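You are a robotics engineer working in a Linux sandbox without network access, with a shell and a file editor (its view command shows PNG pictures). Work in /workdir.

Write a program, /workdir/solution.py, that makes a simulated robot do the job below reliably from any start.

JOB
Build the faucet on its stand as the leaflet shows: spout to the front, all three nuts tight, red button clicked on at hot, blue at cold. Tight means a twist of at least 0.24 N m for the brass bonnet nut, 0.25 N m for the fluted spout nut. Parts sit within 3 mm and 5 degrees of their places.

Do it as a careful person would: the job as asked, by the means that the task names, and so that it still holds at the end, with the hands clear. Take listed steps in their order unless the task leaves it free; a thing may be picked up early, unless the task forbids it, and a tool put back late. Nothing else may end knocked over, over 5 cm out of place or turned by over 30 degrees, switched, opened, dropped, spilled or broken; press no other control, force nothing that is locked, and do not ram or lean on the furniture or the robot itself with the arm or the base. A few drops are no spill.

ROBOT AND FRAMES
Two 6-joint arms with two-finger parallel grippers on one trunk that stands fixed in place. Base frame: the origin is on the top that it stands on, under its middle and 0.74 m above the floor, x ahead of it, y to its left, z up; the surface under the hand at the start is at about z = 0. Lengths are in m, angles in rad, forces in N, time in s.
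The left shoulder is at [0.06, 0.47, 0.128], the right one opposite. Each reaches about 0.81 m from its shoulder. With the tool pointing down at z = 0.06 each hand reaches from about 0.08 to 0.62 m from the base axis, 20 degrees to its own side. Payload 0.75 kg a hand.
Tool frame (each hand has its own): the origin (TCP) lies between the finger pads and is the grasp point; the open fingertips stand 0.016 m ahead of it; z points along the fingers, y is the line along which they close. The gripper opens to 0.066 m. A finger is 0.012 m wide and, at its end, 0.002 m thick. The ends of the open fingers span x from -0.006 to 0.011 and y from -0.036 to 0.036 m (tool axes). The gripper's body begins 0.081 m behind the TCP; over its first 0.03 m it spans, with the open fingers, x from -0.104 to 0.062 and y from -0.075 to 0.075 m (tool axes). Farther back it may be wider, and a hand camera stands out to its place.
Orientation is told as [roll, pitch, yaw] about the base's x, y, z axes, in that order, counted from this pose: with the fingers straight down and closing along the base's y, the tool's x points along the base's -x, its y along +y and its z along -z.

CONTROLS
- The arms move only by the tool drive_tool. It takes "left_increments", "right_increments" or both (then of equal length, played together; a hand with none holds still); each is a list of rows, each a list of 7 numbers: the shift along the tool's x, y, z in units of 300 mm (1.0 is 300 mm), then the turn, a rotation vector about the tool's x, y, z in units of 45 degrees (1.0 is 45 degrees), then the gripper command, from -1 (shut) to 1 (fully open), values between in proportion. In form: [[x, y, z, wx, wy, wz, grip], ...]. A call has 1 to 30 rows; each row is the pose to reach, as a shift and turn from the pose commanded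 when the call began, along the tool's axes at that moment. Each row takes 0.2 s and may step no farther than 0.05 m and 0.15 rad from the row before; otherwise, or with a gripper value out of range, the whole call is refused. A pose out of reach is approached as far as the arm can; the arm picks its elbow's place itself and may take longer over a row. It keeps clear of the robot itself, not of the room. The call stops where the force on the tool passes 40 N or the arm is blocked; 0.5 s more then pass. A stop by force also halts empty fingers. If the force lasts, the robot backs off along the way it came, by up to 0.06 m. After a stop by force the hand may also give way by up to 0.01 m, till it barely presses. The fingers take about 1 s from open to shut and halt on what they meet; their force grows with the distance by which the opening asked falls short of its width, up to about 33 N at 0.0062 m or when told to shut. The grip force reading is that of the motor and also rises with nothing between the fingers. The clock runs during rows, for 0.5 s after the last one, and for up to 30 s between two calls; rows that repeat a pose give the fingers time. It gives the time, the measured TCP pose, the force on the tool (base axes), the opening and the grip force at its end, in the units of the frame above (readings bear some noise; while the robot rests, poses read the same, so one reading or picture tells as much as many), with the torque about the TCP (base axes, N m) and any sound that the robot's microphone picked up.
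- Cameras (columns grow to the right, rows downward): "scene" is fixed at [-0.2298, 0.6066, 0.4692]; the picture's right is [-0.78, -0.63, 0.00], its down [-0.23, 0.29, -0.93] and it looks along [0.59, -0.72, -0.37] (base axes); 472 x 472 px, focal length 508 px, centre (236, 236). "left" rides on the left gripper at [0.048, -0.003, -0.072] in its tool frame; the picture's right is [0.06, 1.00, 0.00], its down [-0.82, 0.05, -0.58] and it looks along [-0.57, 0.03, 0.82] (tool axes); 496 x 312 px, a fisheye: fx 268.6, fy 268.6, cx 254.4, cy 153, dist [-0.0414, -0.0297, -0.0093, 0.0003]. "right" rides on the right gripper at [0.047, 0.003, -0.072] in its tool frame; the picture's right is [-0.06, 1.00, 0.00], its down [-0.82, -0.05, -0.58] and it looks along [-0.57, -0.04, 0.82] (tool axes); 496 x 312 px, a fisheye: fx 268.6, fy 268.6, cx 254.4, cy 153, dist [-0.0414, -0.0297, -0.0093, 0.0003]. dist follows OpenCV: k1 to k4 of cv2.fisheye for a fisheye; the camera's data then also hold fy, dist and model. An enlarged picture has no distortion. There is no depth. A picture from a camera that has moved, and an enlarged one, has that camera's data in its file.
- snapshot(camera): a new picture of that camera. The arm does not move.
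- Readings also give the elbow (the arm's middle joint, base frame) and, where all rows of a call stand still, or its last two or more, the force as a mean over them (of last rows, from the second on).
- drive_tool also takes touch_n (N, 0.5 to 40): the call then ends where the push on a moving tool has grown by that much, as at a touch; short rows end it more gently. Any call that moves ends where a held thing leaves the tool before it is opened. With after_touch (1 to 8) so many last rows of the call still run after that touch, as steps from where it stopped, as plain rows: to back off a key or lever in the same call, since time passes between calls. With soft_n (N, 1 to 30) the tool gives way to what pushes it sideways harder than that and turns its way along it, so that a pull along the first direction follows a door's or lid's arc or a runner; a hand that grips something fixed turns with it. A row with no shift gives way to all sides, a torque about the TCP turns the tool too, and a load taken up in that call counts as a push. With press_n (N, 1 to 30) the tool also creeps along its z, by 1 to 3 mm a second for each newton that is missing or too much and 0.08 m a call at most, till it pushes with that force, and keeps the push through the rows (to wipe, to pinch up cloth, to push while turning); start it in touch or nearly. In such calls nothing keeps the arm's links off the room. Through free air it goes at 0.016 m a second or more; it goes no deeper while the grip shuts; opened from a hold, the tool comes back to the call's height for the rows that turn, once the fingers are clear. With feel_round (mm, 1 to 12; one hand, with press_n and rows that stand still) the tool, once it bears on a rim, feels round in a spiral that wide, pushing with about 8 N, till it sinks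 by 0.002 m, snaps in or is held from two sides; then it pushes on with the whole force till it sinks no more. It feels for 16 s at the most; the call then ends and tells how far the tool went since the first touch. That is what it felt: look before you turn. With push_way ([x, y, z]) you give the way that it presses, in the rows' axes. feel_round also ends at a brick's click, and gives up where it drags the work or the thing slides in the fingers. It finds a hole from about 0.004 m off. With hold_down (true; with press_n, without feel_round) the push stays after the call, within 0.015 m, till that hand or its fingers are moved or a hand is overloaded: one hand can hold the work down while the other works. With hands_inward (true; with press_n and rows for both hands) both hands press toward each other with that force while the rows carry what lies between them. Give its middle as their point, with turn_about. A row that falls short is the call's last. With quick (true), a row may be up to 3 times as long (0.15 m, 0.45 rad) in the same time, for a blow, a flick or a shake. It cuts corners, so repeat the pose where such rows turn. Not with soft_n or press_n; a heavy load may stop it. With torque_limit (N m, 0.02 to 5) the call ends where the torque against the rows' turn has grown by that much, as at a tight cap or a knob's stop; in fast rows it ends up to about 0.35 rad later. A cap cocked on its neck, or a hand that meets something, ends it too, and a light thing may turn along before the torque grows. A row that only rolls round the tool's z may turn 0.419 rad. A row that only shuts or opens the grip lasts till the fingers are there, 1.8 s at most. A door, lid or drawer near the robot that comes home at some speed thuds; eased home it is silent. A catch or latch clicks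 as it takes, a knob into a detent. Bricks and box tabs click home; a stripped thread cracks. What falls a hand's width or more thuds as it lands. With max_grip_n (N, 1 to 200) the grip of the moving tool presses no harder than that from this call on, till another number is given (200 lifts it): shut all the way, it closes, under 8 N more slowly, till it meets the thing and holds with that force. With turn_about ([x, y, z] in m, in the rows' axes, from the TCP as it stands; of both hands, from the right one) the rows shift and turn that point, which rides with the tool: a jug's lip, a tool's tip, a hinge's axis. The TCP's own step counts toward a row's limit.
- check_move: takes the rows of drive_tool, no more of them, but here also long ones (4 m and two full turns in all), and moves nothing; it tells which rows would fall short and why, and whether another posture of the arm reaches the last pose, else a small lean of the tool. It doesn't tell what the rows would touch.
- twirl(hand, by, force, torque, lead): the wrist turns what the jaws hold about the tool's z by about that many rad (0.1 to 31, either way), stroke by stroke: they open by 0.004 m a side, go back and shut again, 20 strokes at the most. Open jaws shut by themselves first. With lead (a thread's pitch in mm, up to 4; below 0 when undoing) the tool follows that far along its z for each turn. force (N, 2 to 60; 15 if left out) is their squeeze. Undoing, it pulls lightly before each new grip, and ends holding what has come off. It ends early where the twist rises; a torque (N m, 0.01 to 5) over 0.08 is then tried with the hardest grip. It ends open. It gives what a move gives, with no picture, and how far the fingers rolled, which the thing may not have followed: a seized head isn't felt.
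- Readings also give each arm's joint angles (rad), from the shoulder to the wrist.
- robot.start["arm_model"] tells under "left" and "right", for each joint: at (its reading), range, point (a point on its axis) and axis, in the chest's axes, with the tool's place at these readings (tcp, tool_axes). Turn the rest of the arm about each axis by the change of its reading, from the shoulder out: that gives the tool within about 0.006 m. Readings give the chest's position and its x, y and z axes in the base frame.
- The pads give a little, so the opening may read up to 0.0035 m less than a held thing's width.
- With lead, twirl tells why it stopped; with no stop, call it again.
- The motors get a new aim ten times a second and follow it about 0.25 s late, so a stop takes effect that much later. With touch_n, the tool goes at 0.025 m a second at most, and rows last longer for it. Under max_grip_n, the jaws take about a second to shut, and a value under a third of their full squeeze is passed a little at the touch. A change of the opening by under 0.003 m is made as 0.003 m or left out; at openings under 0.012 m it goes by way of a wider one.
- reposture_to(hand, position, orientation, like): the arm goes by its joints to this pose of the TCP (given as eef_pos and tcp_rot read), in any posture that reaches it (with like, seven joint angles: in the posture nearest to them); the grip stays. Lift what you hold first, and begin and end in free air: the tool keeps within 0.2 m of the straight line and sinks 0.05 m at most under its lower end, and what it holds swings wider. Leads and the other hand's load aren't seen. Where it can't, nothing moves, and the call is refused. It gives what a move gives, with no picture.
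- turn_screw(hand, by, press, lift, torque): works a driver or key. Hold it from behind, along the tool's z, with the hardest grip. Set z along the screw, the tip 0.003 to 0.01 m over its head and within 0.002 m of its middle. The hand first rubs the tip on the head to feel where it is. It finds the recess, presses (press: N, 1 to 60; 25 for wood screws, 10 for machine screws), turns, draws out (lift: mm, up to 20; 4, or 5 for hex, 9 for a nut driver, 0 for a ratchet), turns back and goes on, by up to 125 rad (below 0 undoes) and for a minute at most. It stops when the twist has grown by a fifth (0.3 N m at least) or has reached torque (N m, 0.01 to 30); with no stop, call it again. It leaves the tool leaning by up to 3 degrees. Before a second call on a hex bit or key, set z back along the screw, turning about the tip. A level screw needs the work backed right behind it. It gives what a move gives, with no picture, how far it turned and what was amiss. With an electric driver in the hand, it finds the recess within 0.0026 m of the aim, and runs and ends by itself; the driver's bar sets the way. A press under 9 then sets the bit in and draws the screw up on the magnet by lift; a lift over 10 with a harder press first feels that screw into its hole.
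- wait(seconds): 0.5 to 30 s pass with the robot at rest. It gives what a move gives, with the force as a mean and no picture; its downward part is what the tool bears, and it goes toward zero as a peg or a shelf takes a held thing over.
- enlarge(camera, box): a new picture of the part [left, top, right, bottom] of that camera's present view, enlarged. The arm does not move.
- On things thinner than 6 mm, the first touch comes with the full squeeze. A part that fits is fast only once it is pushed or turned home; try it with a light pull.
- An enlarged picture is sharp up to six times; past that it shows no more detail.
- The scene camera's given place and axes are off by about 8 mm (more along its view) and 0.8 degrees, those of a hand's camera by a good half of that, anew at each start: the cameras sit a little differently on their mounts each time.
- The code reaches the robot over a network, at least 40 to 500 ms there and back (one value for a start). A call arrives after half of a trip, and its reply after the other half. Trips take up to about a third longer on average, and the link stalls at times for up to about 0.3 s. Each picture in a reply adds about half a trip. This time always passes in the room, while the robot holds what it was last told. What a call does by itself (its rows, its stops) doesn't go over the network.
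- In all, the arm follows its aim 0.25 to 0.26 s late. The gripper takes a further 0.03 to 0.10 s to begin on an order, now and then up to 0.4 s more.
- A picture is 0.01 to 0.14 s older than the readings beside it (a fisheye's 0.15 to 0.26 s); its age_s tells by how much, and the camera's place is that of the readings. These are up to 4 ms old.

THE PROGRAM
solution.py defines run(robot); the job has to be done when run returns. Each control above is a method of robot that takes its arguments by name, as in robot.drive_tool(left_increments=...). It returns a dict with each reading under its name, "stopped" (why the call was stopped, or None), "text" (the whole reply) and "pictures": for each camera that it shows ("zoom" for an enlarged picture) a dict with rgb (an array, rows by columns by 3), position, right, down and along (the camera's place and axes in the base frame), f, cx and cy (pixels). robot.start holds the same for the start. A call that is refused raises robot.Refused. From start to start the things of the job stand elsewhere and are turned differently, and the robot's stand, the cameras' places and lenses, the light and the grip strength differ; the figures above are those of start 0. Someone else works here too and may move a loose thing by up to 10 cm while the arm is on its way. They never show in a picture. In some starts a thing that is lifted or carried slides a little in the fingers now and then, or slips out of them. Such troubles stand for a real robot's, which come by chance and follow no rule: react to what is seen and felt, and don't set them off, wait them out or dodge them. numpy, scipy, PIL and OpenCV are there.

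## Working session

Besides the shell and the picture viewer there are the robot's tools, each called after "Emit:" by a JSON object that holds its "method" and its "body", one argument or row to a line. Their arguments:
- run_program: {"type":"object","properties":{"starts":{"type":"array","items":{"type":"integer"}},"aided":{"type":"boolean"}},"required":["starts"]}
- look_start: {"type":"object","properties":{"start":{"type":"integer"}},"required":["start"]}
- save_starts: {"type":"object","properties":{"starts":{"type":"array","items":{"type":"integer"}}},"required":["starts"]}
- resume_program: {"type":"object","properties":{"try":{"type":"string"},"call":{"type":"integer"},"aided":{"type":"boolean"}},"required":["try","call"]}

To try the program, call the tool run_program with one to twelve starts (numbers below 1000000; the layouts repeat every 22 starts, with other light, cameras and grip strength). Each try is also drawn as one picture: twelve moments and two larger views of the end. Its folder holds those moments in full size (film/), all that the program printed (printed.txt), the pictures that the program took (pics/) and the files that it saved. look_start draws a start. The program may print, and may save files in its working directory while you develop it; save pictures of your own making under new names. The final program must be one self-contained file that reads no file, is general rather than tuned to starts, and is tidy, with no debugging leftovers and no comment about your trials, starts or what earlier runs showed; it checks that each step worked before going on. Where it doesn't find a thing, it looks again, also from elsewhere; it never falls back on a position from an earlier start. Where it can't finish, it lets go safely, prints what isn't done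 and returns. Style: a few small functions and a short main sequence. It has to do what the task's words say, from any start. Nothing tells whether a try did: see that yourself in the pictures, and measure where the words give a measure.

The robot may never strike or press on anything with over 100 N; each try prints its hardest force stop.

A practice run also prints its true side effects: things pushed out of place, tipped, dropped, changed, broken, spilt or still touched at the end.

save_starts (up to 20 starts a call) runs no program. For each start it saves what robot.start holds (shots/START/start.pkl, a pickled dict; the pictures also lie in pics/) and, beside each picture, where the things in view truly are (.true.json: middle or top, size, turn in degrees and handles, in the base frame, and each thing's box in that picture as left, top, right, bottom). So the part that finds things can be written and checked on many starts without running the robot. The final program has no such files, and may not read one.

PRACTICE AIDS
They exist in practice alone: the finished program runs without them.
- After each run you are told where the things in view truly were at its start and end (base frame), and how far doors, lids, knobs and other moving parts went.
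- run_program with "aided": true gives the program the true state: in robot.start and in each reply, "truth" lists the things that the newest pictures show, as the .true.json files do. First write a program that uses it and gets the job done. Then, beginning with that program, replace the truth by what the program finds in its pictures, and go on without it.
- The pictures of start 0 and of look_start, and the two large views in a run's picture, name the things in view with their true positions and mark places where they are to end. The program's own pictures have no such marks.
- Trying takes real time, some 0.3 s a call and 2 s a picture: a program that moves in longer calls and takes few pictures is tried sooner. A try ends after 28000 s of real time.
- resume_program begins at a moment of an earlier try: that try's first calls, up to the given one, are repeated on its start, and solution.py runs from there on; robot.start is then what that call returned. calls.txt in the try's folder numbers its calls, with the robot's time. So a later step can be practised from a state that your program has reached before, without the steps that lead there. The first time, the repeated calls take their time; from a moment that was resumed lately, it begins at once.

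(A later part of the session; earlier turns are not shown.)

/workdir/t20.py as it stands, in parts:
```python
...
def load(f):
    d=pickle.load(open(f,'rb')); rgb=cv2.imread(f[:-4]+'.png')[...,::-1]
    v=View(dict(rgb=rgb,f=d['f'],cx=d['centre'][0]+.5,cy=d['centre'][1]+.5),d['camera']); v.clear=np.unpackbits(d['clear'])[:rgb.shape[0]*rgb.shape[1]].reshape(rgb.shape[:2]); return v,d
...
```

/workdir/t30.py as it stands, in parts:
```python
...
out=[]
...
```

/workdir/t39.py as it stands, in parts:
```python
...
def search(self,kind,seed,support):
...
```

```bash
cd /workdir && ./st 064_start89 14 130 170
```

```text
== STEP 14 handle y=102 call 1157 t=2118 22:17:30 cpu 86 rss 423
 plan handle left 8.1 (-110.2 319.3 26.1 h-111 l9) -> (-134.7 134.3 24.6 h-105 l4)
 pre handle k084 (-107.5 323.4 2.1 y25 t11.3) moved [-1.5 1.4 -0. 0.9] c 0.02 TRUE d[4.2 -1.6 0.1] z-7 y205 t13 slide [-27.9 2.2]
 TROUBLE the handle is not where it was
 plan handle left 0.5 (-116.2 327.3 21.0 h-21 l0) -> (1.3 100.3 115.0 h-45 l0)
 pre handle k099 (-116.9 326.4 -0.0 y24 t0.0) moved [1.1 -1.6 -0. -0. ] c 0.23 TRUE d[11.9 -5.4 2. ] z-7 y205 t13 slide [-26.5 1.8]
 settle 1.0/0.3
 settle 1.4/-0.5
 reach [-1.1 0.8 -0.5 -0.2 -0.2 0. ] [1.2 -2.8 5.3]
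 shut [-1.3 1. -0.8] w 25.5 f 33.0
 held handle k100 (4.8 102.3 131.1 y-2 t0.1) moved [-0. -0.2 0. -1.7] c 0.21 TRUE d[21.2 0.7 0.9] z126 y182 t12 slide [-25.9 0.9]
 settle 0.8/-3.6 0.5/-4.6
 sink 4 2.0/10~0.5 1.9/8~0.6 1.9/3~0.5 1.6/12~0.9 [0.8 0.3]
 settle 0.2/-1.9
 sink 4 4.7/4~0.7 1.0/12~1.0 0.9/10~1.0 [-1. -0.2]
 settle 1.8/-1.1 0.7/-0.6 1.5/0.7 0.7/1.0 0.4/-0.2
 sink 4 5.0/5~0.3 2.7/2~0.6 -0.2/7~0.6 -1.0/9~0.5 -2.2/16~0.7 [-0.1 0.7]
 sink 4 23.3/6 23.2/15 [-0.1 0.7]
 wiggle 1.2 [-0.4 1.1 23.1]
 sink 12 23.1/12 23.0/14 22.6/19 21.7/23 [-0.1 0.5]
 wiggle 2.2 [-0.2 0.6 21.7]
 sink 12 21.6/12 21.8/12 21.7/18 21.6/24 [-0.1 0.1]
 wiggle 3.2 [0. -0.1 21.7]
 sink 12 21.7/9 21.7/9 21.7/19 21.7/20 [-0.2 0.2]
 wiggle 4.2 [0.6 2.4 21.5]
 sink 12 21.4/11 21.5/11 21.5/19 21.5/22 [0.6 2.1]
 TROUBLE the handle does not go on
 sink 4 11.2/4~0.8 8.3/4~0.6 5.7/3~0.3 3.6/9~0.2 3.5/15~0.3 3.3/14~0.4 [-0.4 -0.1]
 laid (14.7 209.8 15.3 y30 t0.3)
 plan handle left 1.3 (15.8 215.5 33.0 h-15 l0) -> (-1.3 100.3 115.0 h-135 l0)
 pre handle k115 (12.3 216.5 12.0 y28 t0.0) moved [-1.7 0.5 -0. -1.8] c 0.32 TRUE d[17.7 0.5 0. ] z12 y210 t0 slide [-26.4 1.5]
 settle 0.9/-0.4
 settle 0.6/0.4
 reach [0.3 0.5 0.4 -0. -0. 0.3] [1.4 -2.7 5. ]
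 shut [0. -0. 0.1] w 23.1 f 33.0
 held handle k116 (0.5 99.4 130.5 y-91 t0.2) moved [-0.5 -0.3 0. -0.4] c 0.30 TRUE d[21.5 -0.4 -0.5] z130 y92 t1 slide [-25.8 0.5]
 settle 0.8/-3.3 0.7/-0.9 0.8/1.4 1.3/1.2 0.1/-0.9
 sink 4 7.4/2~0.3 2.3/5~0.9 -0.3/3~0.7 -1.9/10~0.5 -2.1/13~0.4 [-0.2 0.3]
 sink 4 23.4/-5 23.1/17 [-0.3 0.3]
 wiggle 1.2 [-0.2 0.1 22.8]
 sink 12 22.6/13 22.6/17 22.4/20 22.3/20 [-0.4 -1.3]
 wiggle 2.2 [-1.1 0.3 22.4]
 sink 12 22.4/12 22.5/2 22.5/18 22.4/14 22.2/24 [-1.2 -0.4]
 wiggle 3.2 [-2.1 -0.3 22. ]
 sink 12 22.1/12 22.1/10 22.0/12 22.0/14 21.9/24 [-2.2 -0.6]
 wiggle 4.2 [-1.8 -0.6 22.1]
 sink 12 22.1/11 22.1/9 22.1/19 22.0/21 [-1.8 -0.8]
 TROUBLE the handle does not go on
 sink 4 9.5/4~1.4 6.7/4~1.0 4.8/9~1.1 4.6/10~1.2 4.1/12~1.2 [-1.1 -0.4]
 laid (-136.2 134.6 4.1 y-30 t0.2)
 plan handle right 2.9 (-138.1 134.2 21.9 h105 l8) -> (0.1 101.7 115.9 h45 l8)
 pre handle k131 (-138.4 134.2 -0.0 y59 t0.0) moved [-0.4 0.2 -0. -1. ] c 0.01 TRUE d[20.4 -6.2 0. ] z0 y154 t0 slide [0.5 0.2]
 TROUBLE the handle is not where it was
 plan handle left 3.4 (-137.5 132.2 21.0 h-75 l0) -> (1.3 102.9 115.0 h45 l0)
 pre handle k146 (-137.5 133.3 -0.0 y62 t0.0) moved [0.5 -0.7 -0. 1.9] c 0.32 TRUE d[19.5 -5.3 0. ] z0 y154 t0 slide [-23.3 1.5]
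 settle 1.2/-0.0
 settle 0.2/0.5
 reach [-0.2 -0.1 0.5 -0.3 0.1 0.2] [0.6 -3.6 4.5]
 shut [-0.3 -0.1 -0.2] w 23.7 f 33.8
 held handle k147 (2.7 100.7 130.9 y-179 t0.4) moved [0.7 0.5 0. -0.1] c 0.25 TRUE d[20.3 1.4 0.1] z130 y-88 t2 slide [-23.7 -0.3]
 settle 0.2/-4.7
 sink 4 0.6/3~0.6 -1.3/5~1.0 -3.8/10~0.6 [0.1 -0.6]
 sink 4 21.6/13 21.3/12 [0.2 -0.6]
 wiggle 1.2 [0.1 0.1 20.8]
 sink 12 20.7/14 20.6/17 20.4/18 20.4/20 [-0.2 0.2]
 wiggle 2.2 [0. 0.8 20. ]
 sink 12 20.0/11 20.0/14 19.9/21 19.7/15 19.6/18 [0.3 0.4]
 wiggle 3.2 [1.4 0.7 19.7]
 sink 12 19.6/14 19.6/12 19.7/11 19.7/20 [1.3 0.5]
 wiggle 4.2 [2.1 1.6 19.6]
 sink 12 19.5/9 19.5/18 19.5/12 19.5/23 [1.9 1. ]
 TROUBLE the handle does not go on
 sink 4 9.4/5~1.5 6.2/4~0.6 2.6/4~0.4 1.2/12~0.2 1.2/17~0.2 [0.1 0.2]
 laid (15.2 225.1 13.2 y30 t0.3)
 plan handle left 4.5 (13.9 227.7 33.0 h-9 l0) -> (1.3 100.3 115.0 h-45 l0)
 pre handle k162 (9.8 227.9 12.0 y35 t0.0) moved [-2.2 -0.1 0. -0.8] c 0.33 TRUE d[19.2 0.1 -0. ] z12 y127 t0 slide [-24.6 0.4]
 settle 1.1/-1.0
 settle 0.4/-0.0
 reach [-0.2 0.3 -0. 0. -0. -0.1] [1.8 -1.5 5.2]
 shut [-0.2 0.2 -0.1] w 23.4 f 32.4
 held handle k163 (2.3 100.6 128.2 y-0 t0.1) moved [0.3 -0.2 0. -0.4] c 0.29 TRUE d[20.7 0.4 -0.2] z127 y91 t2 slide [-23.1 0.3]
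 settle 0.8/-1.8 0.5/-1.4
 sink 4 4.1/4~0.7 0.4/3~0.8 -3.1/3~0.6 [0.5 0.4]
 sink 4 22.0/11 21.2/6 20.0/13 [0.8 0.3]
 wiggle 1.2 [1.6 0.8 20.1]
 sink 12 20.0/3 20.1/8 20.1/9 19.9/17 [1.4 0.8]
 wiggle 2.2 [1.7 0.5 19.8]
 sink 12 20.0/13 20.0/11 20.0/17 20.0/17 [1.7 0.8]
 wiggle 3.2 [1.5 2.5 19.1]
 sink 12 19.1/8 19.1/16 19.0/16 18.8/15 18.0/26 [1.6 2.8]
 wiggle 4.2 [3.9 6.2 15.6]
 sink 12 15.6/14 14.4/16 12.6/9 12.4/17 0.6/10 -0.1/24 [6.5 8.1]
 restate [0.3 -0.3 0.5 -0.1 -0.1 0. ] [-6.8 12.5 -6.3] True
 set handle k164 (0.0 101.6 94.0 y27 t0.0) moved [0. 0. -0. 26.8] c 0.04 TRUE d[51. 62.4 -71. ] z-9 y45 t122 slide [-23.5 0.3]
 set handle k165 (0.0 101.6 94.5 y24 t0.0) moved [0. 0. 0.5 23.6] c 0.03 TRUE d[51. 62.4 -71.5] z-9 y45 t122 slide [-23.9 0.1]
 set handle k166 (-0.0 101.6 94.3 y-1 t0.0) moved [-0. -0. 0.3 -1.2] c 0.01 TRUE d[51. 62.4 -71.3] z-9 y45 t122 slide [-23.5 0.4]
 TROUBLE the handle does not show on its post
 set handle k167 (-0.0 101.6 93.5 y28 t0.0) moved [-0. 0. -0.5 27.7] c 0.04 TRUE d[51. 62.4 -70.5] z-9 y45 t122 slide [-23.7 0.4]
 set handle k168 (-0.0 101.6 93.8 y26 t0.0) moved [-0. -0. -0.2 26.1] c 0.02 TRUE d[51. 62.4 -70.8] z-9 y45 t122 slide [-24. 0.1]
 set handle k169 (0.0 101.6 94.1 y-1 t0.0) moved [0. -0. 0.1 -1.2] c 0.01 TRUE d[51. 62.4 -71.1] z-9 y45 t122 slide [-23.3 0.3]
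 TROUBLE the handle does not show on its post
 set handle k170 (-0.0 101.6 93.9 y26 t0.0) moved [-0. -0. -0.1 26.2] c 0.04 TRUE d[51. 62.4 -70.9] z-9 y45 t122 slide [-23.4 0.5]
 set handle k171 (0.0 101.6 93.7 y26 t0.0) moved [0. 0. -0.3 25.9] c 0.02 TRUE d[51. 62.4 -70.7] z-9 y45 t122 slide [-23.8 0.1]
 CRASH Traceback (most recent call last):
 File "solution.py", line 1913, in run
 _run(robot)
 ~~~~^^^^^^^
 File "solution.py", line 1772, in run
 assemble(bench)
 ~~~~~~~~^^^^^^^
 File "solution.py", line 1765, in assemble
 set_straight(bench, part, earlier)
 ~~~~~~~~~~~~^^^^^^^^^^^^^^^^^^^^^^
 File "solution.py", line 1743, in set_straight
 angle = skew(bench, part, step.yaws)
 File "solution.py", line 1545, in skew
 bench.travel(hand, over @ pose([-0.03, 0, 0], pointing(0)))
 ~~~~~~~~~~~~^^^^^^^^^^^^^^^^^^^^^^^^^^^^^^^^^^^^^^^^^^^^^^^
 File "solution.py", line 1110, in travel
 hand.move(*map(hand.within_reach, way))
 ~~~~~~~~~^^^^^^^^^^^^^^^^^^^^^^^^^^^^^^
 File "solution.py", line 739, in move
 if not self.follow(self.path(goals, pace), press):
 ~~~~~~~~~~~^^^^^^^^^^^^^^^^^^^^^^^^^^^^^^^
 File "solution.py", line 719, in follow
 done = self.send([(self.order + orders[0]) / 2, *orders, orders[-1]], **options)
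 File "solution.py", line 678, in send
 trace_call(self, batch) #D
 ~~~~~~~~~~^^^^^^^^^^^^^
 File "solution.py", line 1909, in trace_call
```

```bash
cd /workdir && grep -nE "locate|LOCATE|== STEP|TROUBLE" runs/064_start89/dev.log | sed 's/  */ /g' | cut -c1-130 | sed -n 1,80p; grep -nE "slide" runs/064_start89/dev.log | sed 's/  */ /g' | awk '{print $1,$2,$3,$4,$5,$(NF-2),$(NF-1),$NF}' | sed -n 18,45p
```

```text
3: locate 1 0.95 [ -8.9 -18.8 4.4 2.5 -1.1 -1.6]
4: locate 1 0.85 [-2.5 2.9 0.1 0.1 0.3 0. ]
5: locate 1 0.82 [-7.8 -0.8 -0.2 -0.2 -0.2 -0.1]
8: locate 1 0.88 [ 3.3 4.3 19.8 -2.1 2.2 2.4]
9: locate 1 0.90 [ 3.1 3.9 -0. -0.1 -0. -0.1]
10: locate 1 0.86 [-4.8 3.1 -0.9 0. 0.4 -0.4]
13:== STEP 0 deck plate y=0 call 34 t=73 21:14:59 cpu 2 rss 152
51:== STEP 1 cartridge y=-102 call 151 t=287 21:20:11 cpu 23 rss 423
68:== STEP 2 cartridge y=102 call 205 t=368 21:22:38 cpu 24 rss 423
87:== STEP 3 gasket y=102 call 262 t=459 21:25:12 cpu 25 rss 423
90: locate 1 0.46 [ 0.7 0.3 0.1 -0.1 0. 0. ]
105:== STEP 4 gasket y=-102 call 327 t=554 21:28:38 cpu 26 rss 423
123:== STEP 5 bonnet nut y=-102 call 397 t=657 21:32:33 cpu 27 rss 423
150:== STEP 6 bonnet nut y=102 call 506 t=877 21:41:57 cpu 29 rss 423
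172:== STEP 7 diverter y=0 call 611 t=1090 21:50:35 cpu 31 rss 423
187:== STEP 8 seal ring y=0 call 659 t=1164 21:52:20 cpu 32 rss 423
205:== STEP 9 spout y=0 call 732 t=1281 21:54:40 cpu 43 rss 423
207: locate 1 0.42 [ 0.1 -0.3 0.1 -0.1 0. -0.1]
214: TROUBLE the left hand was stopped: stopped in row 8 (left hand): the held thing left the tool; the commanded pose is now the 
229: locate 1 0.51 [ 0.2 -0.2 0.3 -0.1 -0.1 -0.1]
247:== STEP 10 seal ring y=0 call 854 t=1543 22:00:07 cpu 64 rss 423
265:== STEP 11 spout nut y=0 call 912 t=1644 22:02:23 cpu 74 rss 423
273: TROUBLE the right hand was stopped: stopped in row 10 (right hand): the held thing left the tool; the commanded pose is now t
305:== STEP 12 dome y=-102 call 1061 t=1967 22:13:42 cpu 83 rss 423
316:== STEP 13 dome y=102 call 1111 t=2046 22:15:56 cpu 84 rss 423
327:== STEP 14 handle y=102 call 1157 t=2118 22:17:30 cpu 86 rss 423
329: locate 50 0.42 [ -1.9 14.7 -47.2 -7.1 1.9 -3.4]
331: TROUBLE the handle is not where it was
332: locate 1 0.56 [ 1.2 0.6 4. 0.4 -0.2 0.1]
338: locate 1 0.55 [-0.1 -0.2 0.8 -0. -0.2 -0. ]
344: locate 1 0.52 [ 0.3 -1.1 0.1 -0.1 0. 0.1]
361: TROUBLE the handle does not go on
370: locate 1 0.49 [ 0.2 0.3 0.4 -0.1 0. 0. ]
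388: TROUBLE the handle does not go on
398: TROUBLE the handle is not where it was
405: locate 1 0.51 [ 1.6 -0.6 0.5 -0. 0.1 0.4]
423: TROUBLE the handle does not go on
452: TROUBLE the handle does not show on its post
456: TROUBLE the handle does not show on its post
195: held seal ring k032 [ 0.2 -0.1]
196: held seal ring k033 [ 0.2 -0.1]
197: held seal ring k034 slide [0.3 0.3]
208: pre spout k037 (149.3 0.1 -0. ]
227: pre spout k052 (151.7 [ 0.1 -0.2]
230: pre spout k053 (149.1 [ 0.1 -0.3]
238: pre spout k054 (-121.2 [0.8 0. ]
243: held spout k055 (0.6 [ 0.3 -0.2]
249: pre seal ring k056 [ 0.3 -0.2]
255: held seal ring k057 [ 0.3 -0.2]
256: held seal ring k058 [ 0.3 -0.2]
257: held seal ring k059 slide [0.3 0.3]
267: pre spout nut k062 [ 0.2 -0.3]
284: pre spout nut k077 slide [0.3 0.2]
289: held spout nut k078 slide [0.2 0.4]
304: set spout k079 (0.0 [ 0.3 -0.1]
307: pre dome k080 (27.2 [ 0.1 -0.1]
312: held dome k081 (-0.0 [ 0.2 -0.2]
318: pre dome k082 (27.0 [ 0.6 -0.1]
323: held dome k083 (1.2 [ 0.4 -0.2]
330: pre handle k084 (-107.5 slide [-27.9 2.2]
339: pre handle k099 (-116.9 slide [-26.5 1.8]
345: held handle k100 (4.8 slide [-25.9 0.9]
371: pre handle k115 (12.3 slide [-26.4 1.5]
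376: held handle k116 (0.5 slide [-25.8 0.5]
397: pre handle k131 (-138.4 slide [0.5 0.2]
406: pre handle k146 (-137.5 slide [-23.3 1.5]
411: held handle k147 (2.7 slide [-23.7 -0.3]
```

```bash
cd /workdir && cat dev.py
```

```text
# ---- development aids
import pickle, time, os, resource, traceback
np.set_printoptions(precision=2, suppress=True, linewidth=200)
_LOG = open('dev.log', 'w') if __name__ != 'lib' else None
def log(*a):
    print(*a, file=_LOG, flush=True)
_N = [0]
def keep(view, tag, **kw):
    _N[0] += 1
    name = 'k%03d_%s' % (_N[0], tag.replace(' ', ''))
    cv2.imwrite(name + '.png', view.rgb[..., ::-1].astype(np.uint8))
    pickle.dump(dict(f=view.f, centre=view.centre, camera=view.camera, clear=np.packbits(view.clear), **kw), open(name + '.pkl', 'wb'))
    return name
def mm(step):
    return np.r_[step[:3] * 1000, np.degrees(step[3:])].round(1)
def brief(p):
    return '(%.1f %.1f %.1f y%.0f t%.1f)' % (*p[:3, 3] * 1000, np.degrees(bearing(p[:, 0] if p[2, 2] > 0.5 else p[:, 2])), np.degrees(tilt(p)))
def brieft(p):
    return '(%.1f %.1f %.1f h%.0f l%.0f)' % (*p[:3, 3] * 1000, np.degrees(bearing(-p[:, 0])), 180 - np.degrees(tilt(p)))

class Spy:
    """Counts calls, logs texts."""
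    def __init__(self, robot, n=0):
        self._r, self.n, self.start, self.Refused, self.truth, self.x0 = robot, n, robot.start, robot.Refused, robot.start.get('truth'), None
    def __getattr__(self, name):
        f = getattr(self._r, name)
        def call(**kw):
            r = f(**kw); self.n += 1
            if r.get('truth'): self.truth = r['truth']
            extra = [l for l in r['text'].split('\n') if not l.startswith(('time', 'left_', 'right_', 'chest', 'truth', 'stops so far', 'left joints allow', 'right joints allow')) and name != 'enlarge']
            if extra: log('   #%d %s:' % (self.n, name), ' | '.join(extra)[:400])
            return r
        return call
def draw(view, shape, place):
    cam = invert(place) @ view.camera
    px = view.pixels(shape.outline(cam[:3, 3])[0], cam)
    im = np.ascontiguousarray(view.rgb.astype(np.uint8)[..., ::-1])
    for p in px[view.shows(px)]: cv2.circle(im, tuple(int(t) for t in np.round(p * 8)), 8, (0, 255, 0), -1, cv2.LINE_AA, 3)
    return im
def keep_fit(view, tag, shape, place, **kw):
    name = keep(view, tag, place=place, **kw); cv2.imwrite('o' + name[1:] + '.jpg', draw(view, shape, place)[::-1, ::-1]); return name[:4]

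_NAMES = {'deck plate': 'plate', 'seal ring': 'seal ring', 'red button': 'red', 'blue button': 'blue', 'spout': 'swing', 'spout nut': 'spout nut', 'bonnet nut': 'bonnet'}
def truth(robot, tag, place):
    """The true pose of the nearest such thing, relative to place."""
    if not getattr(robot, 'truth', None): return ''
    name = tag.split(' ', 1)[1]
    things = robot.truth['things'] if isinstance(robot.truth, dict) else robot.truth
    for t in things:
        if 'plate' in t['name'] and robot.x0 is None: robot.x0 = 0.289 if t['centre'][0] < 0.46 else 0.389
    if robot.x0 is None: return ''
    c = [t for t in things if _NAMES.get(name, name) in t['name']]
    if not c: return 'TRUE none'
    k = next(k for k in KINDS if k.name == name)
    mid = placed(place, (k.shape.cloud.min(0) + k.shape.cloud.max(0)) / 2)
    t = min(c, key=lambda t: np.linalg.norm(np.array(t['centre']) - [robot.x0, -0.08, 0] - mid))
    return 'TRUE d%s z%.0f y%.0f t%.0f' % (((np.array(t['centre']) - [robot.x0, -0.08, 0] - mid) * 1000).round(1), t['foot_top_z'][0] * 1000, t['yaw'] + 90, t['tilt'])

def checkpoint(bench, step):
    i = next(i for i, s in enumerate(STEPS) if s is step); robot = bench.hands[0].robot
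    log('== STEP %d %s y=%.0f call %d t=%.0f %s cpu %.0f rss %.0f' % (i, step.kind.name, step.y * 1000, robot.n, max(h.reply['time'] for h in bench.hands), time.strftime('%H:%M:%S'), time.process_time(), resource.getrusage(0).ru_maxrss / 1024))
    parts = lambda ps: [(p.kind.name, p.place) for p in ps]
    hands = [{k: ({a: b for a, b in v.items() if a != 'pictures'} if k == 'reply' else v) for k, v in h.__dict__.items() if k not in ('robot', 'chain', 'grip')} for h in bench.hands]
    pickle.dump(dict(hands=hands, chains=[h.chain.__dict__ for h in bench.hands], loose=parts(bench.loose), fitted=parts(bench.fitted), clutter=bench.clutter.astype(np.float16), busy=bench.busy and bench.busy.side, n=robot.n, x0=robot.x0), open('cp%02d.pkl' % i, 'wb'))

def restore(robot, path):
    d = pickle.load(open(path, 'rb')); robot = Spy(robot, d['n']); robot.x0 = d['x0']
    bench = Bench.__new__(Bench); hands = []
    for hd, cd in zip(d['hands'], d['chains']):
        h = Hand.__new__(Hand); h.__dict__.update(hd); h.grip = None; h.robot = robot; h.chain = Chain.__new__(Chain); h.chain.__dict__.update(cd); hands.append(h)
    kinds = {k.name: k for k in KINDS}
    bench.hands, bench.clutter = tuple(hands), d['clutter'].astype(float)
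    bench.loose, bench.fitted = ([Part(kinds[n], p) for n, p in d[key]] for key in ('loose', 'fitted'))
    bench.busy = next((h for h in hands if h.side == d['busy']), None)
    return bench

_TRACE = open('trace.log', 'w') if __name__ != 'lib' else None
_RAW = open('raw.pkl', 'wb') if __name__ != 'lib' else None
def trace_call(h, batch):
    t = h.tool
    print('#%d %s rows %d' % (h.robot.n, h.side[0], len(batch)), brieft(t), 'F', h.force.round(0), 'w %.1f/%.1f' % (h.width / MM, h.opening / MM), 'lag', ((batch[-1] - h.angles) * 1000).round(0), 'bias', (h.bias * 1000).round(0), 'dq', ((h.angles - getattr(h, '_q', h.angles)) * 1000).round(0), file=_TRACE, flush=True)
    pickle.dump(dict(n=h.robot.n, side=h.side, before=getattr(h, '_q', h.angles), order0=h.order, batch=np.array(batch), angles=h.angles, force=h.force, bias=h.bias, load=h.load and h.load.kind.name, stopped=h.reply['stopped']), _RAW); _RAW.flush()
    h._q = h.angles

def resume(path, first, last):
    def run(robot):
        bench = restore(robot, '/workdir/runs/%s/cp%02d.pkl' % (path, first))
        for step in STEPS[first:last + 1]:
            checkpoint(bench, step); do_step(bench, step)
            for part, earlier in zip(bench.fitted, STEPS):
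                if part.kind is MAY_TURN.get(step.kind): set_straight(bench, part, earlier)
        bench.park()
    return run

# surveys of parallel tries take turns, to keep within this machine's memory
import fcntl, ctypes
_init, _clutter = Survey.__init__, Survey.clutter
def _locked_init(self, views):
    self._lock = open('/tmp/survey%d.lock' % (os.getpid() % 2), 'w'); fcntl.flock(self._lock, fcntl.LOCK_EX); _init(self, views)
def _locked_clutter(self):
    out = _clutter(self)
    for v in self.views: v.grains.clear()
    self.tones = None; ctypes.CDLL('libc.so.6').malloc_trim(0); self._lock.close()
    return out
Survey.__init__, Survey.clutter = _locked_init, _locked_clutter

OFFSET, PEEK = np.zeros(6), False
def true_of(robot, name, near):
    things = robot.truth['things'] if isinstance(robot.truth, dict) else robot.truth
    c = [t for t in things if name in t['name']]
    if not c: return None
    t = min(c, key=lambda t: np.linalg.norm(np.array(t['centre']) - [robot.x0, -0.08, 0] - near))
    return ((np.array(t['centre']) - [robot.x0, -0.08, 0] - near * [1, 1, 0]) * 1000).round(1), 'yaw', t['yaw'], 'tilt', t['tilt']
def peek(hand, part):
    if not PEEK or not hand.robot.truth or part.kind is not seal_ring: return
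    at = part.place[:3, 3] * [1, 1, 0] + 0.115 * UP
    log('   peek', keep(hand.close_up(at + RING.cloud, 8 * MM), 'peek')[:4], true_of(hand.robot, 'ring', at), brieft(hand.tool))
```

```bash
cd /workdir && grep -E "locate (9|50)|LOCATE" runs/05[5-9]_*/dev.log runs/06*/dev.log | sed 's/  */ /g' | cut -c1-150; echo; cat runs/06[0-4]_*/dev.log | awk '/^== STEP/{on=1} /== END/{on=0} on && /locate 1 /{print $3}' | sort -n | uniq -c | awk '{printf "%s:%s ", $2, $1}'; echo; cat runs/06[0-4]_*/dev.log | grep -oE "slide \[.*\]" | tr -d '[]' | awk '{a=sqrt($2*$2+$3*$3); h[int(a)]++} END{for(k in h) print k, h[k]}' | sort -n | tr '\n' ';'; sed -n 327,332p runs/064_start89/dev.log | cut -c1-200
```

```text
runs/057_start34/dev.log: LOCATE FAILED 0.17 k001_locate
runs/057_start38/dev.log: LOCATE FAILED 0.37 k027_locate
runs/058_start55/dev.log: locate 9 0.40 [ 0.4 0.3 0.7 -0.2 0.2 -0.1]
runs/059_start56/dev.log: LOCATE FAILED 0.29 k001_locate
runs/059_start56/dev.log: LOCATE FAILED 0.35 k002_locate
runs/061_start71/dev.log: locate 9 1.00 [ 0.4 -3.7 -1. -0.1 -0.1 0.1]
runs/061_start78/dev.log: LOCATE FAILED 0.05 k001_locate
runs/062_start62/dev.log: LOCATE FAILED 0.29 k001_locate
runs/063_start58/dev.log: locate 50 0.41 [-0. 1.7 -4.7 -3.2 0.2 0.1]
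runs/063_start62/dev.log: LOCATE FAILED 0.08 k001_locate
runs/064_start89/dev.log: locate 50 0.42 [ -1.9 14.7 -47.2 -7.1 1.9 -3.4]

0.40:2 0.41:1 0.42:4 0.43:2 0.45:1 0.46:2 0.48:3 0.49:5 0.50:5 0.51:8 0.52:4 0.53:3 0.54:2 0.55:7 0.56:2 0.60:2 0.66:2 0.69:3 0.71:1 0.73:1 0.78:3 0.79:12 0.80:14 0.81:5 0.82:11 0.83:6 0.84:7 0.85:7 0.86:4 0.87:5 0.88:4 0.89:14 0.90:11 0.91:6 0.92:1 0.93:5 0.94:3 0.95:5 0.96:5 0.97:4 0.98:2 
0 2320;1 118;2 23;3 12;4 32;5 2;23 10;24 2;25 2;26 2;27 1;== STEP 14 handle y=102 call 1157 t=2118 22:17:30 cpu 86 rss 423
  plan handle left 8.1 (-110.2 319.3 26.1 h-111 l9) -> (-134.7 134.3 24.6 h-105 l4)
   locate 50 0.42 [ -1.9  14.7 -47.2  -7.1   1.9  -3.4]
   pre handle k084 (-107.5 323.4 2.1 y25 t11.3) moved [-1.5  1.4 -0.   0.9] c 0.02 TRUE d[ 4.2 -1.6  0.1] z-7 y205 t13 slide [-27.9   2.2]
  TROUBLE the handle is not where it was
   locate 1 0.56 [ 1.2  0.6  4.   0.4 -0.2  0.1]
```

```bash
cd /workdir && ./tr 064_start93 1160 1200 | cut -c1-170 | tail -32; python3 -c "
import pickle,numpy as np
np.set_printoptions(precision=2,suppress=True)
f=open('runs/064_start93/raw.pkl','rb');L=[]
while True:
    try: L.append(pickle.load(f))
    except EOFError: break
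for d in L[-8:]: print(d['n'],d['side'],d['angles'])
d=pickle.load(open('runs/064_start93/cp16.pkl','rb')); print(d['chains'][1]['range'].T)
"
```

```text
#1166 l rows 2 (0.4 101.6 134.9 h-60 l9) F [5 -8 1] w 32.5/33.0 lag [-2 -26 -12 2 1 -5] bias [-3 1 -7 3 3 -4] dq [-0 -0 0 0 -0 -0]
#1167 l rows 6 (0.9 100.6 154.2 h-60 l9) F [-14 17 -6] w 32.5/33.0 lag [-2 -10 -12 1 3 1] bias [-3 1 -7 3 3 -4] dq [-0 10 -81 2 72 -0]
#1168 l rows 21 (-50.5 390.6 263.3 h-29 l0) F [9 -6 7] w 32.5/33.0 lag [-5 -28 -0 2 -5 -8] bias [-3 1 -7 3 3 -4] dq [-412 -778 754 -19 167 131]
#1169 r rows 27 (-26.1 61.1 170.8 h15 l0) F [2 2 5] w 39.4/39.6 lag [3 -5 1 -1 -5 8] bias [0 3 -1 1 1 1] dq [971 1037 -1196 -6 153 1207]
#1171 r rows 1 (-25.1 61.4 166.8 h15 l0) F [3 5 4] w 0.0/0.0 lag [3 -8 -8 -0 1 2] bias [0 4 2 1 1 2] dq [1 2 9 -1 -7 5]
#1172 r rows 2 (-25.1 61.4 166.4 h15 l0) F [2 4 4] w 0.0/0.0 lag [3 -7 -11 -0 3 2] bias [0 4 2 1 1 2] dq [-0 -1 3 -0 -2 -0]
#1173 r rows 4 (-25.9 61.4 157.8 h15 l1) F [-4 -7 1] w 0.0/0.0 lag [4 -2 -9 -0 -1 6] bias [0 4 2 1 1 2] dq [1 3 24 2 -13 0]
#1174 r rows 3 (-24.5 63.0 165.4 h15 l0) F [7 10 5] w 0.0/0.0 lag [-0 -26 5 -0 -5 -1] bias [0 1 0 0 -0 2] dq [1 1 -29 -3 9 7]
#1175 r rows 4 (-24.8 62.8 159.1 h15 l0) F [12 18 5] w 0.0/0.0 lag [1 -46 2 2 -1 -1] bias [0 2 6 1 -3 0] dq [-1 -0 22 4 -13 -9]
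#1176 r rows 1 (-25.5 62.7 146.1 h15 l1) F [-7 -10 -6] w 7.9/8.0 lag [0 -43 -49 3 34 -1] bias [1 2 2 0 0 1] dq [1 -4 51 -1 -35 0]
#1177 r rows 2 (-25.4 62.8 146.5 h15 l1) F [-7 -8 -5] w 7.9/8.0 lag [0 -44 -45 3 31 -1] bias [1 2 2 0 0 1] dq [-0 2 -4 0 3 0]
#1178 r rows 9 (-30.7 55.1 171.5 h15 l1) F [2 3 -6] w 7.9/8.0 lag [0 -50 -17 2 7 1] bias [1 2 2 0 0 1] dq [0 -21 -46 -2 75 0]
#1179 r rows 9 (-26.5 59.9 167.4 h15 l0) F [-11 -16 -5] w 40.0/39.6 lag [-3 -6 -9 2 -4 4] bias [1 2 2 0 0 1] dq [-1 12 -9 -2 -23 1]
#1181 r rows 1 (-25.7 60.7 166.7 h15 l0) F [-11 -16 -5] w 0.0/0.0 lag [-3 -8 -7 3 -0 -1] bias [0 1 3 1 0 1] dq [-0 2 -2 -0 -4 6]
#1182 r rows 2 (-25.6 60.8 166.6 h15 l0) F [-10 -13 -4] w 0.0/0.0 lag [-3 -9 -5 3 -1 -1] bias [0 1 3 1 0 1] dq [-0 1 -2 0 1 -0]
#1183 r rows 4 (-25.7 62.0 159.6 h15 l0) F [-1 -2 4] w 0.0/0.0 lag [1 -8 4 0 -7 -6] bias [0 1 3 1 0 1] dq [-0 10 6 5 -7 -4]
#1184 r rows 1 (-25.7 62.3 158.9 h15 l0) F [-1 -2 3] w 7.9/8.0 lag [1 -9 4 0 -6 -1] bias [1 -2 5 -0 -3 0] dq [0 1 0 -0 -1 -5]
#1185 r rows 2 (-25.7 62.3 158.5 h15 l1) F [-2 -3 2] w 7.9/8.0 lag [1 -11 6 -1 -7 -1] bias [1 -2 5 -0 -3 0] dq [-0 2 -2 1 2 -0]
#1186 r rows 9 (-32.9 52.2 186.9 h15 l0) F [8 10 -1] w 7.9/8.0 lag [1 -52 -7 -1 5 1] bias [1 -2 5 -0 -3 0] dq [0 -53 2 0 49 -1]
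#1187 r rows 9 (-27.6 59.5 165.5 h15 l0) F [-4 -6 1] w 40.0/39.6 lag [3 -2 -20 -2 4 6] bias [1 -2 5 -0 -3 0] dq [2 29 19 -6 -50 -1]
#1189 r rows 1 (-27.3 59.6 165.0 h15 l0) F [-3 -5 0] w 0.0/0.0 lag [3 -2 -23 -1 7 6] bias [0 -1 -2 -0 1 1] dq [0 -1 3 -1 -3 0]
#1190 r rows 2 (-27.3 59.7 164.9 h15 l0) F [-2 -5 1] w 0.0/0.0 lag [3 -2 -22 -1 7 6] bias [0 -1 -2 -0 1 1] dq [0 1 -1 0 0 0]
#1191 r rows 4 (-24.9 62.5 161.3 h15 l0) F [-10 -14 -3] w 0.0/0.0 lag [-2 -4 -15 3 -4 6] bias [0 -1 -2 -0 1 1] dq [-1 18 -21 2 -1 2]
#1192 r rows 3 (-23.9 64.1 158.4 h15 l0) F [3 5 5] w 0.0/0.0 lag [1 -6 -11 -1 7 4] bias [1 -1 -1 0 -1 1] dq [-0 3 5 1 -12 2]
#1193 r rows 3 (-25.3 63.6 166.2 h15 l1) F [-3 -3 -2] w 0.0/0.0 lag [0 -25 4 3 -5 -1] bias [1 2 -8 -0 7 1] dq [4 1 -29 -6 25 3]
#1194 r rows 4 (-25.1 62.6 161.6 h15 l0) F [12 17 5] w 0.0/0.0 lag [-3 -41 4 4 -5 -6] bias [-1 2 3 2 -0 0] dq [-4 -4 24 6 -13 -0]
#1195 r rows 3 (-24.1 64.5 157.4 h15 l0) F [0 1 3] w 0.0/0.0 lag [-1 -17 11 2 -11 -2] bias [-1 3 5 2 -2 -1] dq [0 18 -20 0 5 -5]
#1196 r rows 3 (-24.6 63.3 154.7 h15 l0) F [14 21 4] w 0.0/0.0 lag [-0 -57 8 -0 -4 3] bias [-1 -1 9 2 -2 -0] dq [-0 -6 20 -1 -8 2]
#1197 r rows 1 (-24.5 63.1 155.1 h15 l0) F [11 17 3] w 7.9/8.0 lag [-0 -57 9 -1 -5 1] bias [-1 -5 6 2 -1 -0] dq [-0 -0 -1 0 1 2]
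#1198 r rows 2 (-24.6 63.0 155.3 h15 l0) F [11 16 2] w 7.9/8.0 lag [-0 -56 8 -1 -5 1] bias [-1 -5 6 2 -1 -0] dq [0 -1 1 0 -0 0]
#1199 r rows 9 (-32.6 52.3 184.7 h15 l1) F [4 5 -4] w 7.9/8.0 lag [-0 -56 0 -2 -4 0] bias [-1 -5 6 2 -1 -0] dq [-0 -50 -8 4 61 -0]
#1200 r rows 9 (-26.8 60.6 171.6 h15 l1) F [1 -1 4] w 40.0/39.6 lag [2 -1 -13 0 6 -0] bias [-1 -5 6 2 -1 -0] dq [1 17 12 -4 -55 -5]
1244 right [0.96 0.78 0.56 0.02 1.83 0.75]
1246 right [0.97 0.78 0.55 0.01 1.83 0.75]
1247 right [0.97 0.78 0.55 0.02 1.83 0.75]
1248 right [0.96 0.79 0.56 0.02 1.82 0.74]
1249 right [0.96 0.79 0.57 0.02 1.81 0.74]
1250 right [0.96 0.79 0.57 0.02 1.82 0.74]
1251 right [0.96 0.74 0.56 0.02 1.87 0.74]
1252 right [-0.01 -0.25  1.73  0.02  1.69 -0.46]
[[-3.05 -1.82  0.03 -3.05 -1.83 -3.05]
 [ 3.05  1.22  3.11  3.05  2.2   3.05]]
```

```bash
cd /workdir && cat > t40.py <<'E'
import re,glob,sys
for d in sorted(sum((glob.glob('runs/%s_*'%r) for r in sys.argv[1:]),[])):
    step=None; out=[]; L=open(d+'/dev.log').read().split('\n')
    for i,l in enumerate(L):
        if l.startswith('== STEP'):
            step=int(l.split()[2])
            if step in(8,10): out.append('\n   S%d:'%step)
        if step not in (8,10): continue
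        m=re.search(r'shut \[(.*)\] w ([\d.]+) f ([\d.-]+)',l)
        if m: out.append(' |w%s f%s'%(m[2],m[3]))
        m=re.search(r'held seal ring \S+ \(\S+ \S+ (\S+) .*TRUE d.* z(-?\d+) y\S+ t(\d+)',l)
        if m: out.append(' %s/%st%s'%(m[1].split('.')[0],m[2],m[3]))
        if 'TROUBLE' in l: out.append(' TROUBLE')
        if 'hang?' in l and 'False' not in l: out.append(' HANG')
    print(d[-7:],''.join(out))
E
python3 t40.py 064
```

```text
start82 
   S8: |w39.2 f0.2 29/29t0 65/65t0 136/137t0
   S10: |w39.2 f0.0 27/27t0 64/64t0 136/100t36 TROUBLE 136/100t36 HANG |w38.4 f5.3 120/120t1
start83 
   S8: |w39.0 f0.1 28/28t0 65/65t0 136/136t0
   S10: |w39.0 f1.1 27/27t0 66/66t0 137/136t1
start84 
   S8: |w39.1 f0.0 28/29t0 68/69t0 135/135t0
   S10: |w38.9 f1.1 29/29t1 68/67t1 136/136t0
start85 
   S8: |w38.9 f0.2 26/22t2 61/20t0 TROUBLE 61/20t0 |w38.9 f0.1 25/25t1 64/64t1 137/137t1
   S10: |w38.9 f1.2 25/25t0 61/61t0 136/136t0
start86 
   S8: |w39.0 f0.9 27/27t0 61/61t0 137/137t0
   S10: |w38.9 f1.1 27/27t0 59/59t0 137/137t0
start87 
   S8: |w38.8 f0.1 32/33t1 67/18t15 TROUBLE 67/18t15 |w38.8 f0.4 20/20t0 |w38.5 f1.3 26/26t0 63/20t0 TROUBLE 63/20t0 |w38.8 f0.1 20/20t0 |w38.8 f0.0 20/20t0 |w38.8 f0.0 31/20t0 |w38.8 f1.9 27/25t5 64/63t4 134/134t0
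   S10: |w38.8 f1.4 29/30t0 68/68t1 134/134t0
start88 
   S8: |w38.9 f0.9 26/26t0 63/63t0 138/137t0
   S10: |w38.9 f1.9 27/25t0 60/60t0 TROUBLE 60/60t0 13/14t1 |w5.9 f33.0 133/132t1
start89 
   S8: |w39.0 f0.1 26/27t0 63/64t0 137/137t0
   S10: |w39.0 f1.7 25/25t0 59/59t0 137/137t1
start90 
   S8: |w39.1 f0.0 28/27t1 61/61t0 136/136t0
   S10: |w39.1 f0.1 23/20t0 |w39.1 f0.0 21/20t0 |w39.1 f0.0 21/20t0 |w38.9 f2.4 28/23t13 |w38.9 f0.2 21/20t0 |w38.9 f0.1 21/20t0 |w39.1 f1.0 26/22t9 |w38.9 f0.3 25/23t4 58/20t0 TROUBLE 58/20t0 |w39.1 f0.1 21/20t0 |w39.1 f0.0 21/20t0 |w39.1 f0.2 21/20t0 |w38.6 f2.7 27/20t0 |w39.1 f0.0 21/20t0 |w39.1 f0.0 21/20t0 |w39.1 f0.4 24/17t14 |w38.0 f0.0 21/20t1 TROUBLE |w39.1 f0.0 27/23t1 52/50t4 TROUBLE 52/50t4 21/21t1
start91 
   S8: |w39.0 f0.0 27/28t0 64/64t0 134/134t1
   S10: |w38.9 f1.1 22/23t0 |w38.9 f0.1 19/20t0 |w38.9 f0.3 20/20t0 |w38.4 f7.0 24/20t0 |w39.0 f0.0 28/20t0 |w39.0 f0.0 19/20t0 |w39.0 f0.0 19/20t0 |w38.0 f0.0 19/20t0 TROUBLE |w39.0 f0.1 19/20t0 |w39.0 f0.1 22/20t0 |w39.2 f0.5 19/20t0 |w38.7 f1.5 25/26t0 61/62t0 136/136t0
start92 
   S8: |w39.1 f0.5 26/26t0 64/65t0 134/134t0
   S10: |w38.9 f1.1 28/29t1 65/66t1 133/133t0 HANG |w38.5 f6.5 120/120t2
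start93 
   S8: |w39.0 f0.1 26/26t0 57/57t0 135/135t0
   S10: |w38.9 f0.6 27/28t0 62/62t0 137/136t1
```

```bash
cd /workdir && ./mo 4 400 064_start90:040r,041r,047r,055r 064_start90:056r,072r,079r,081r
```

```text
(no output)
```

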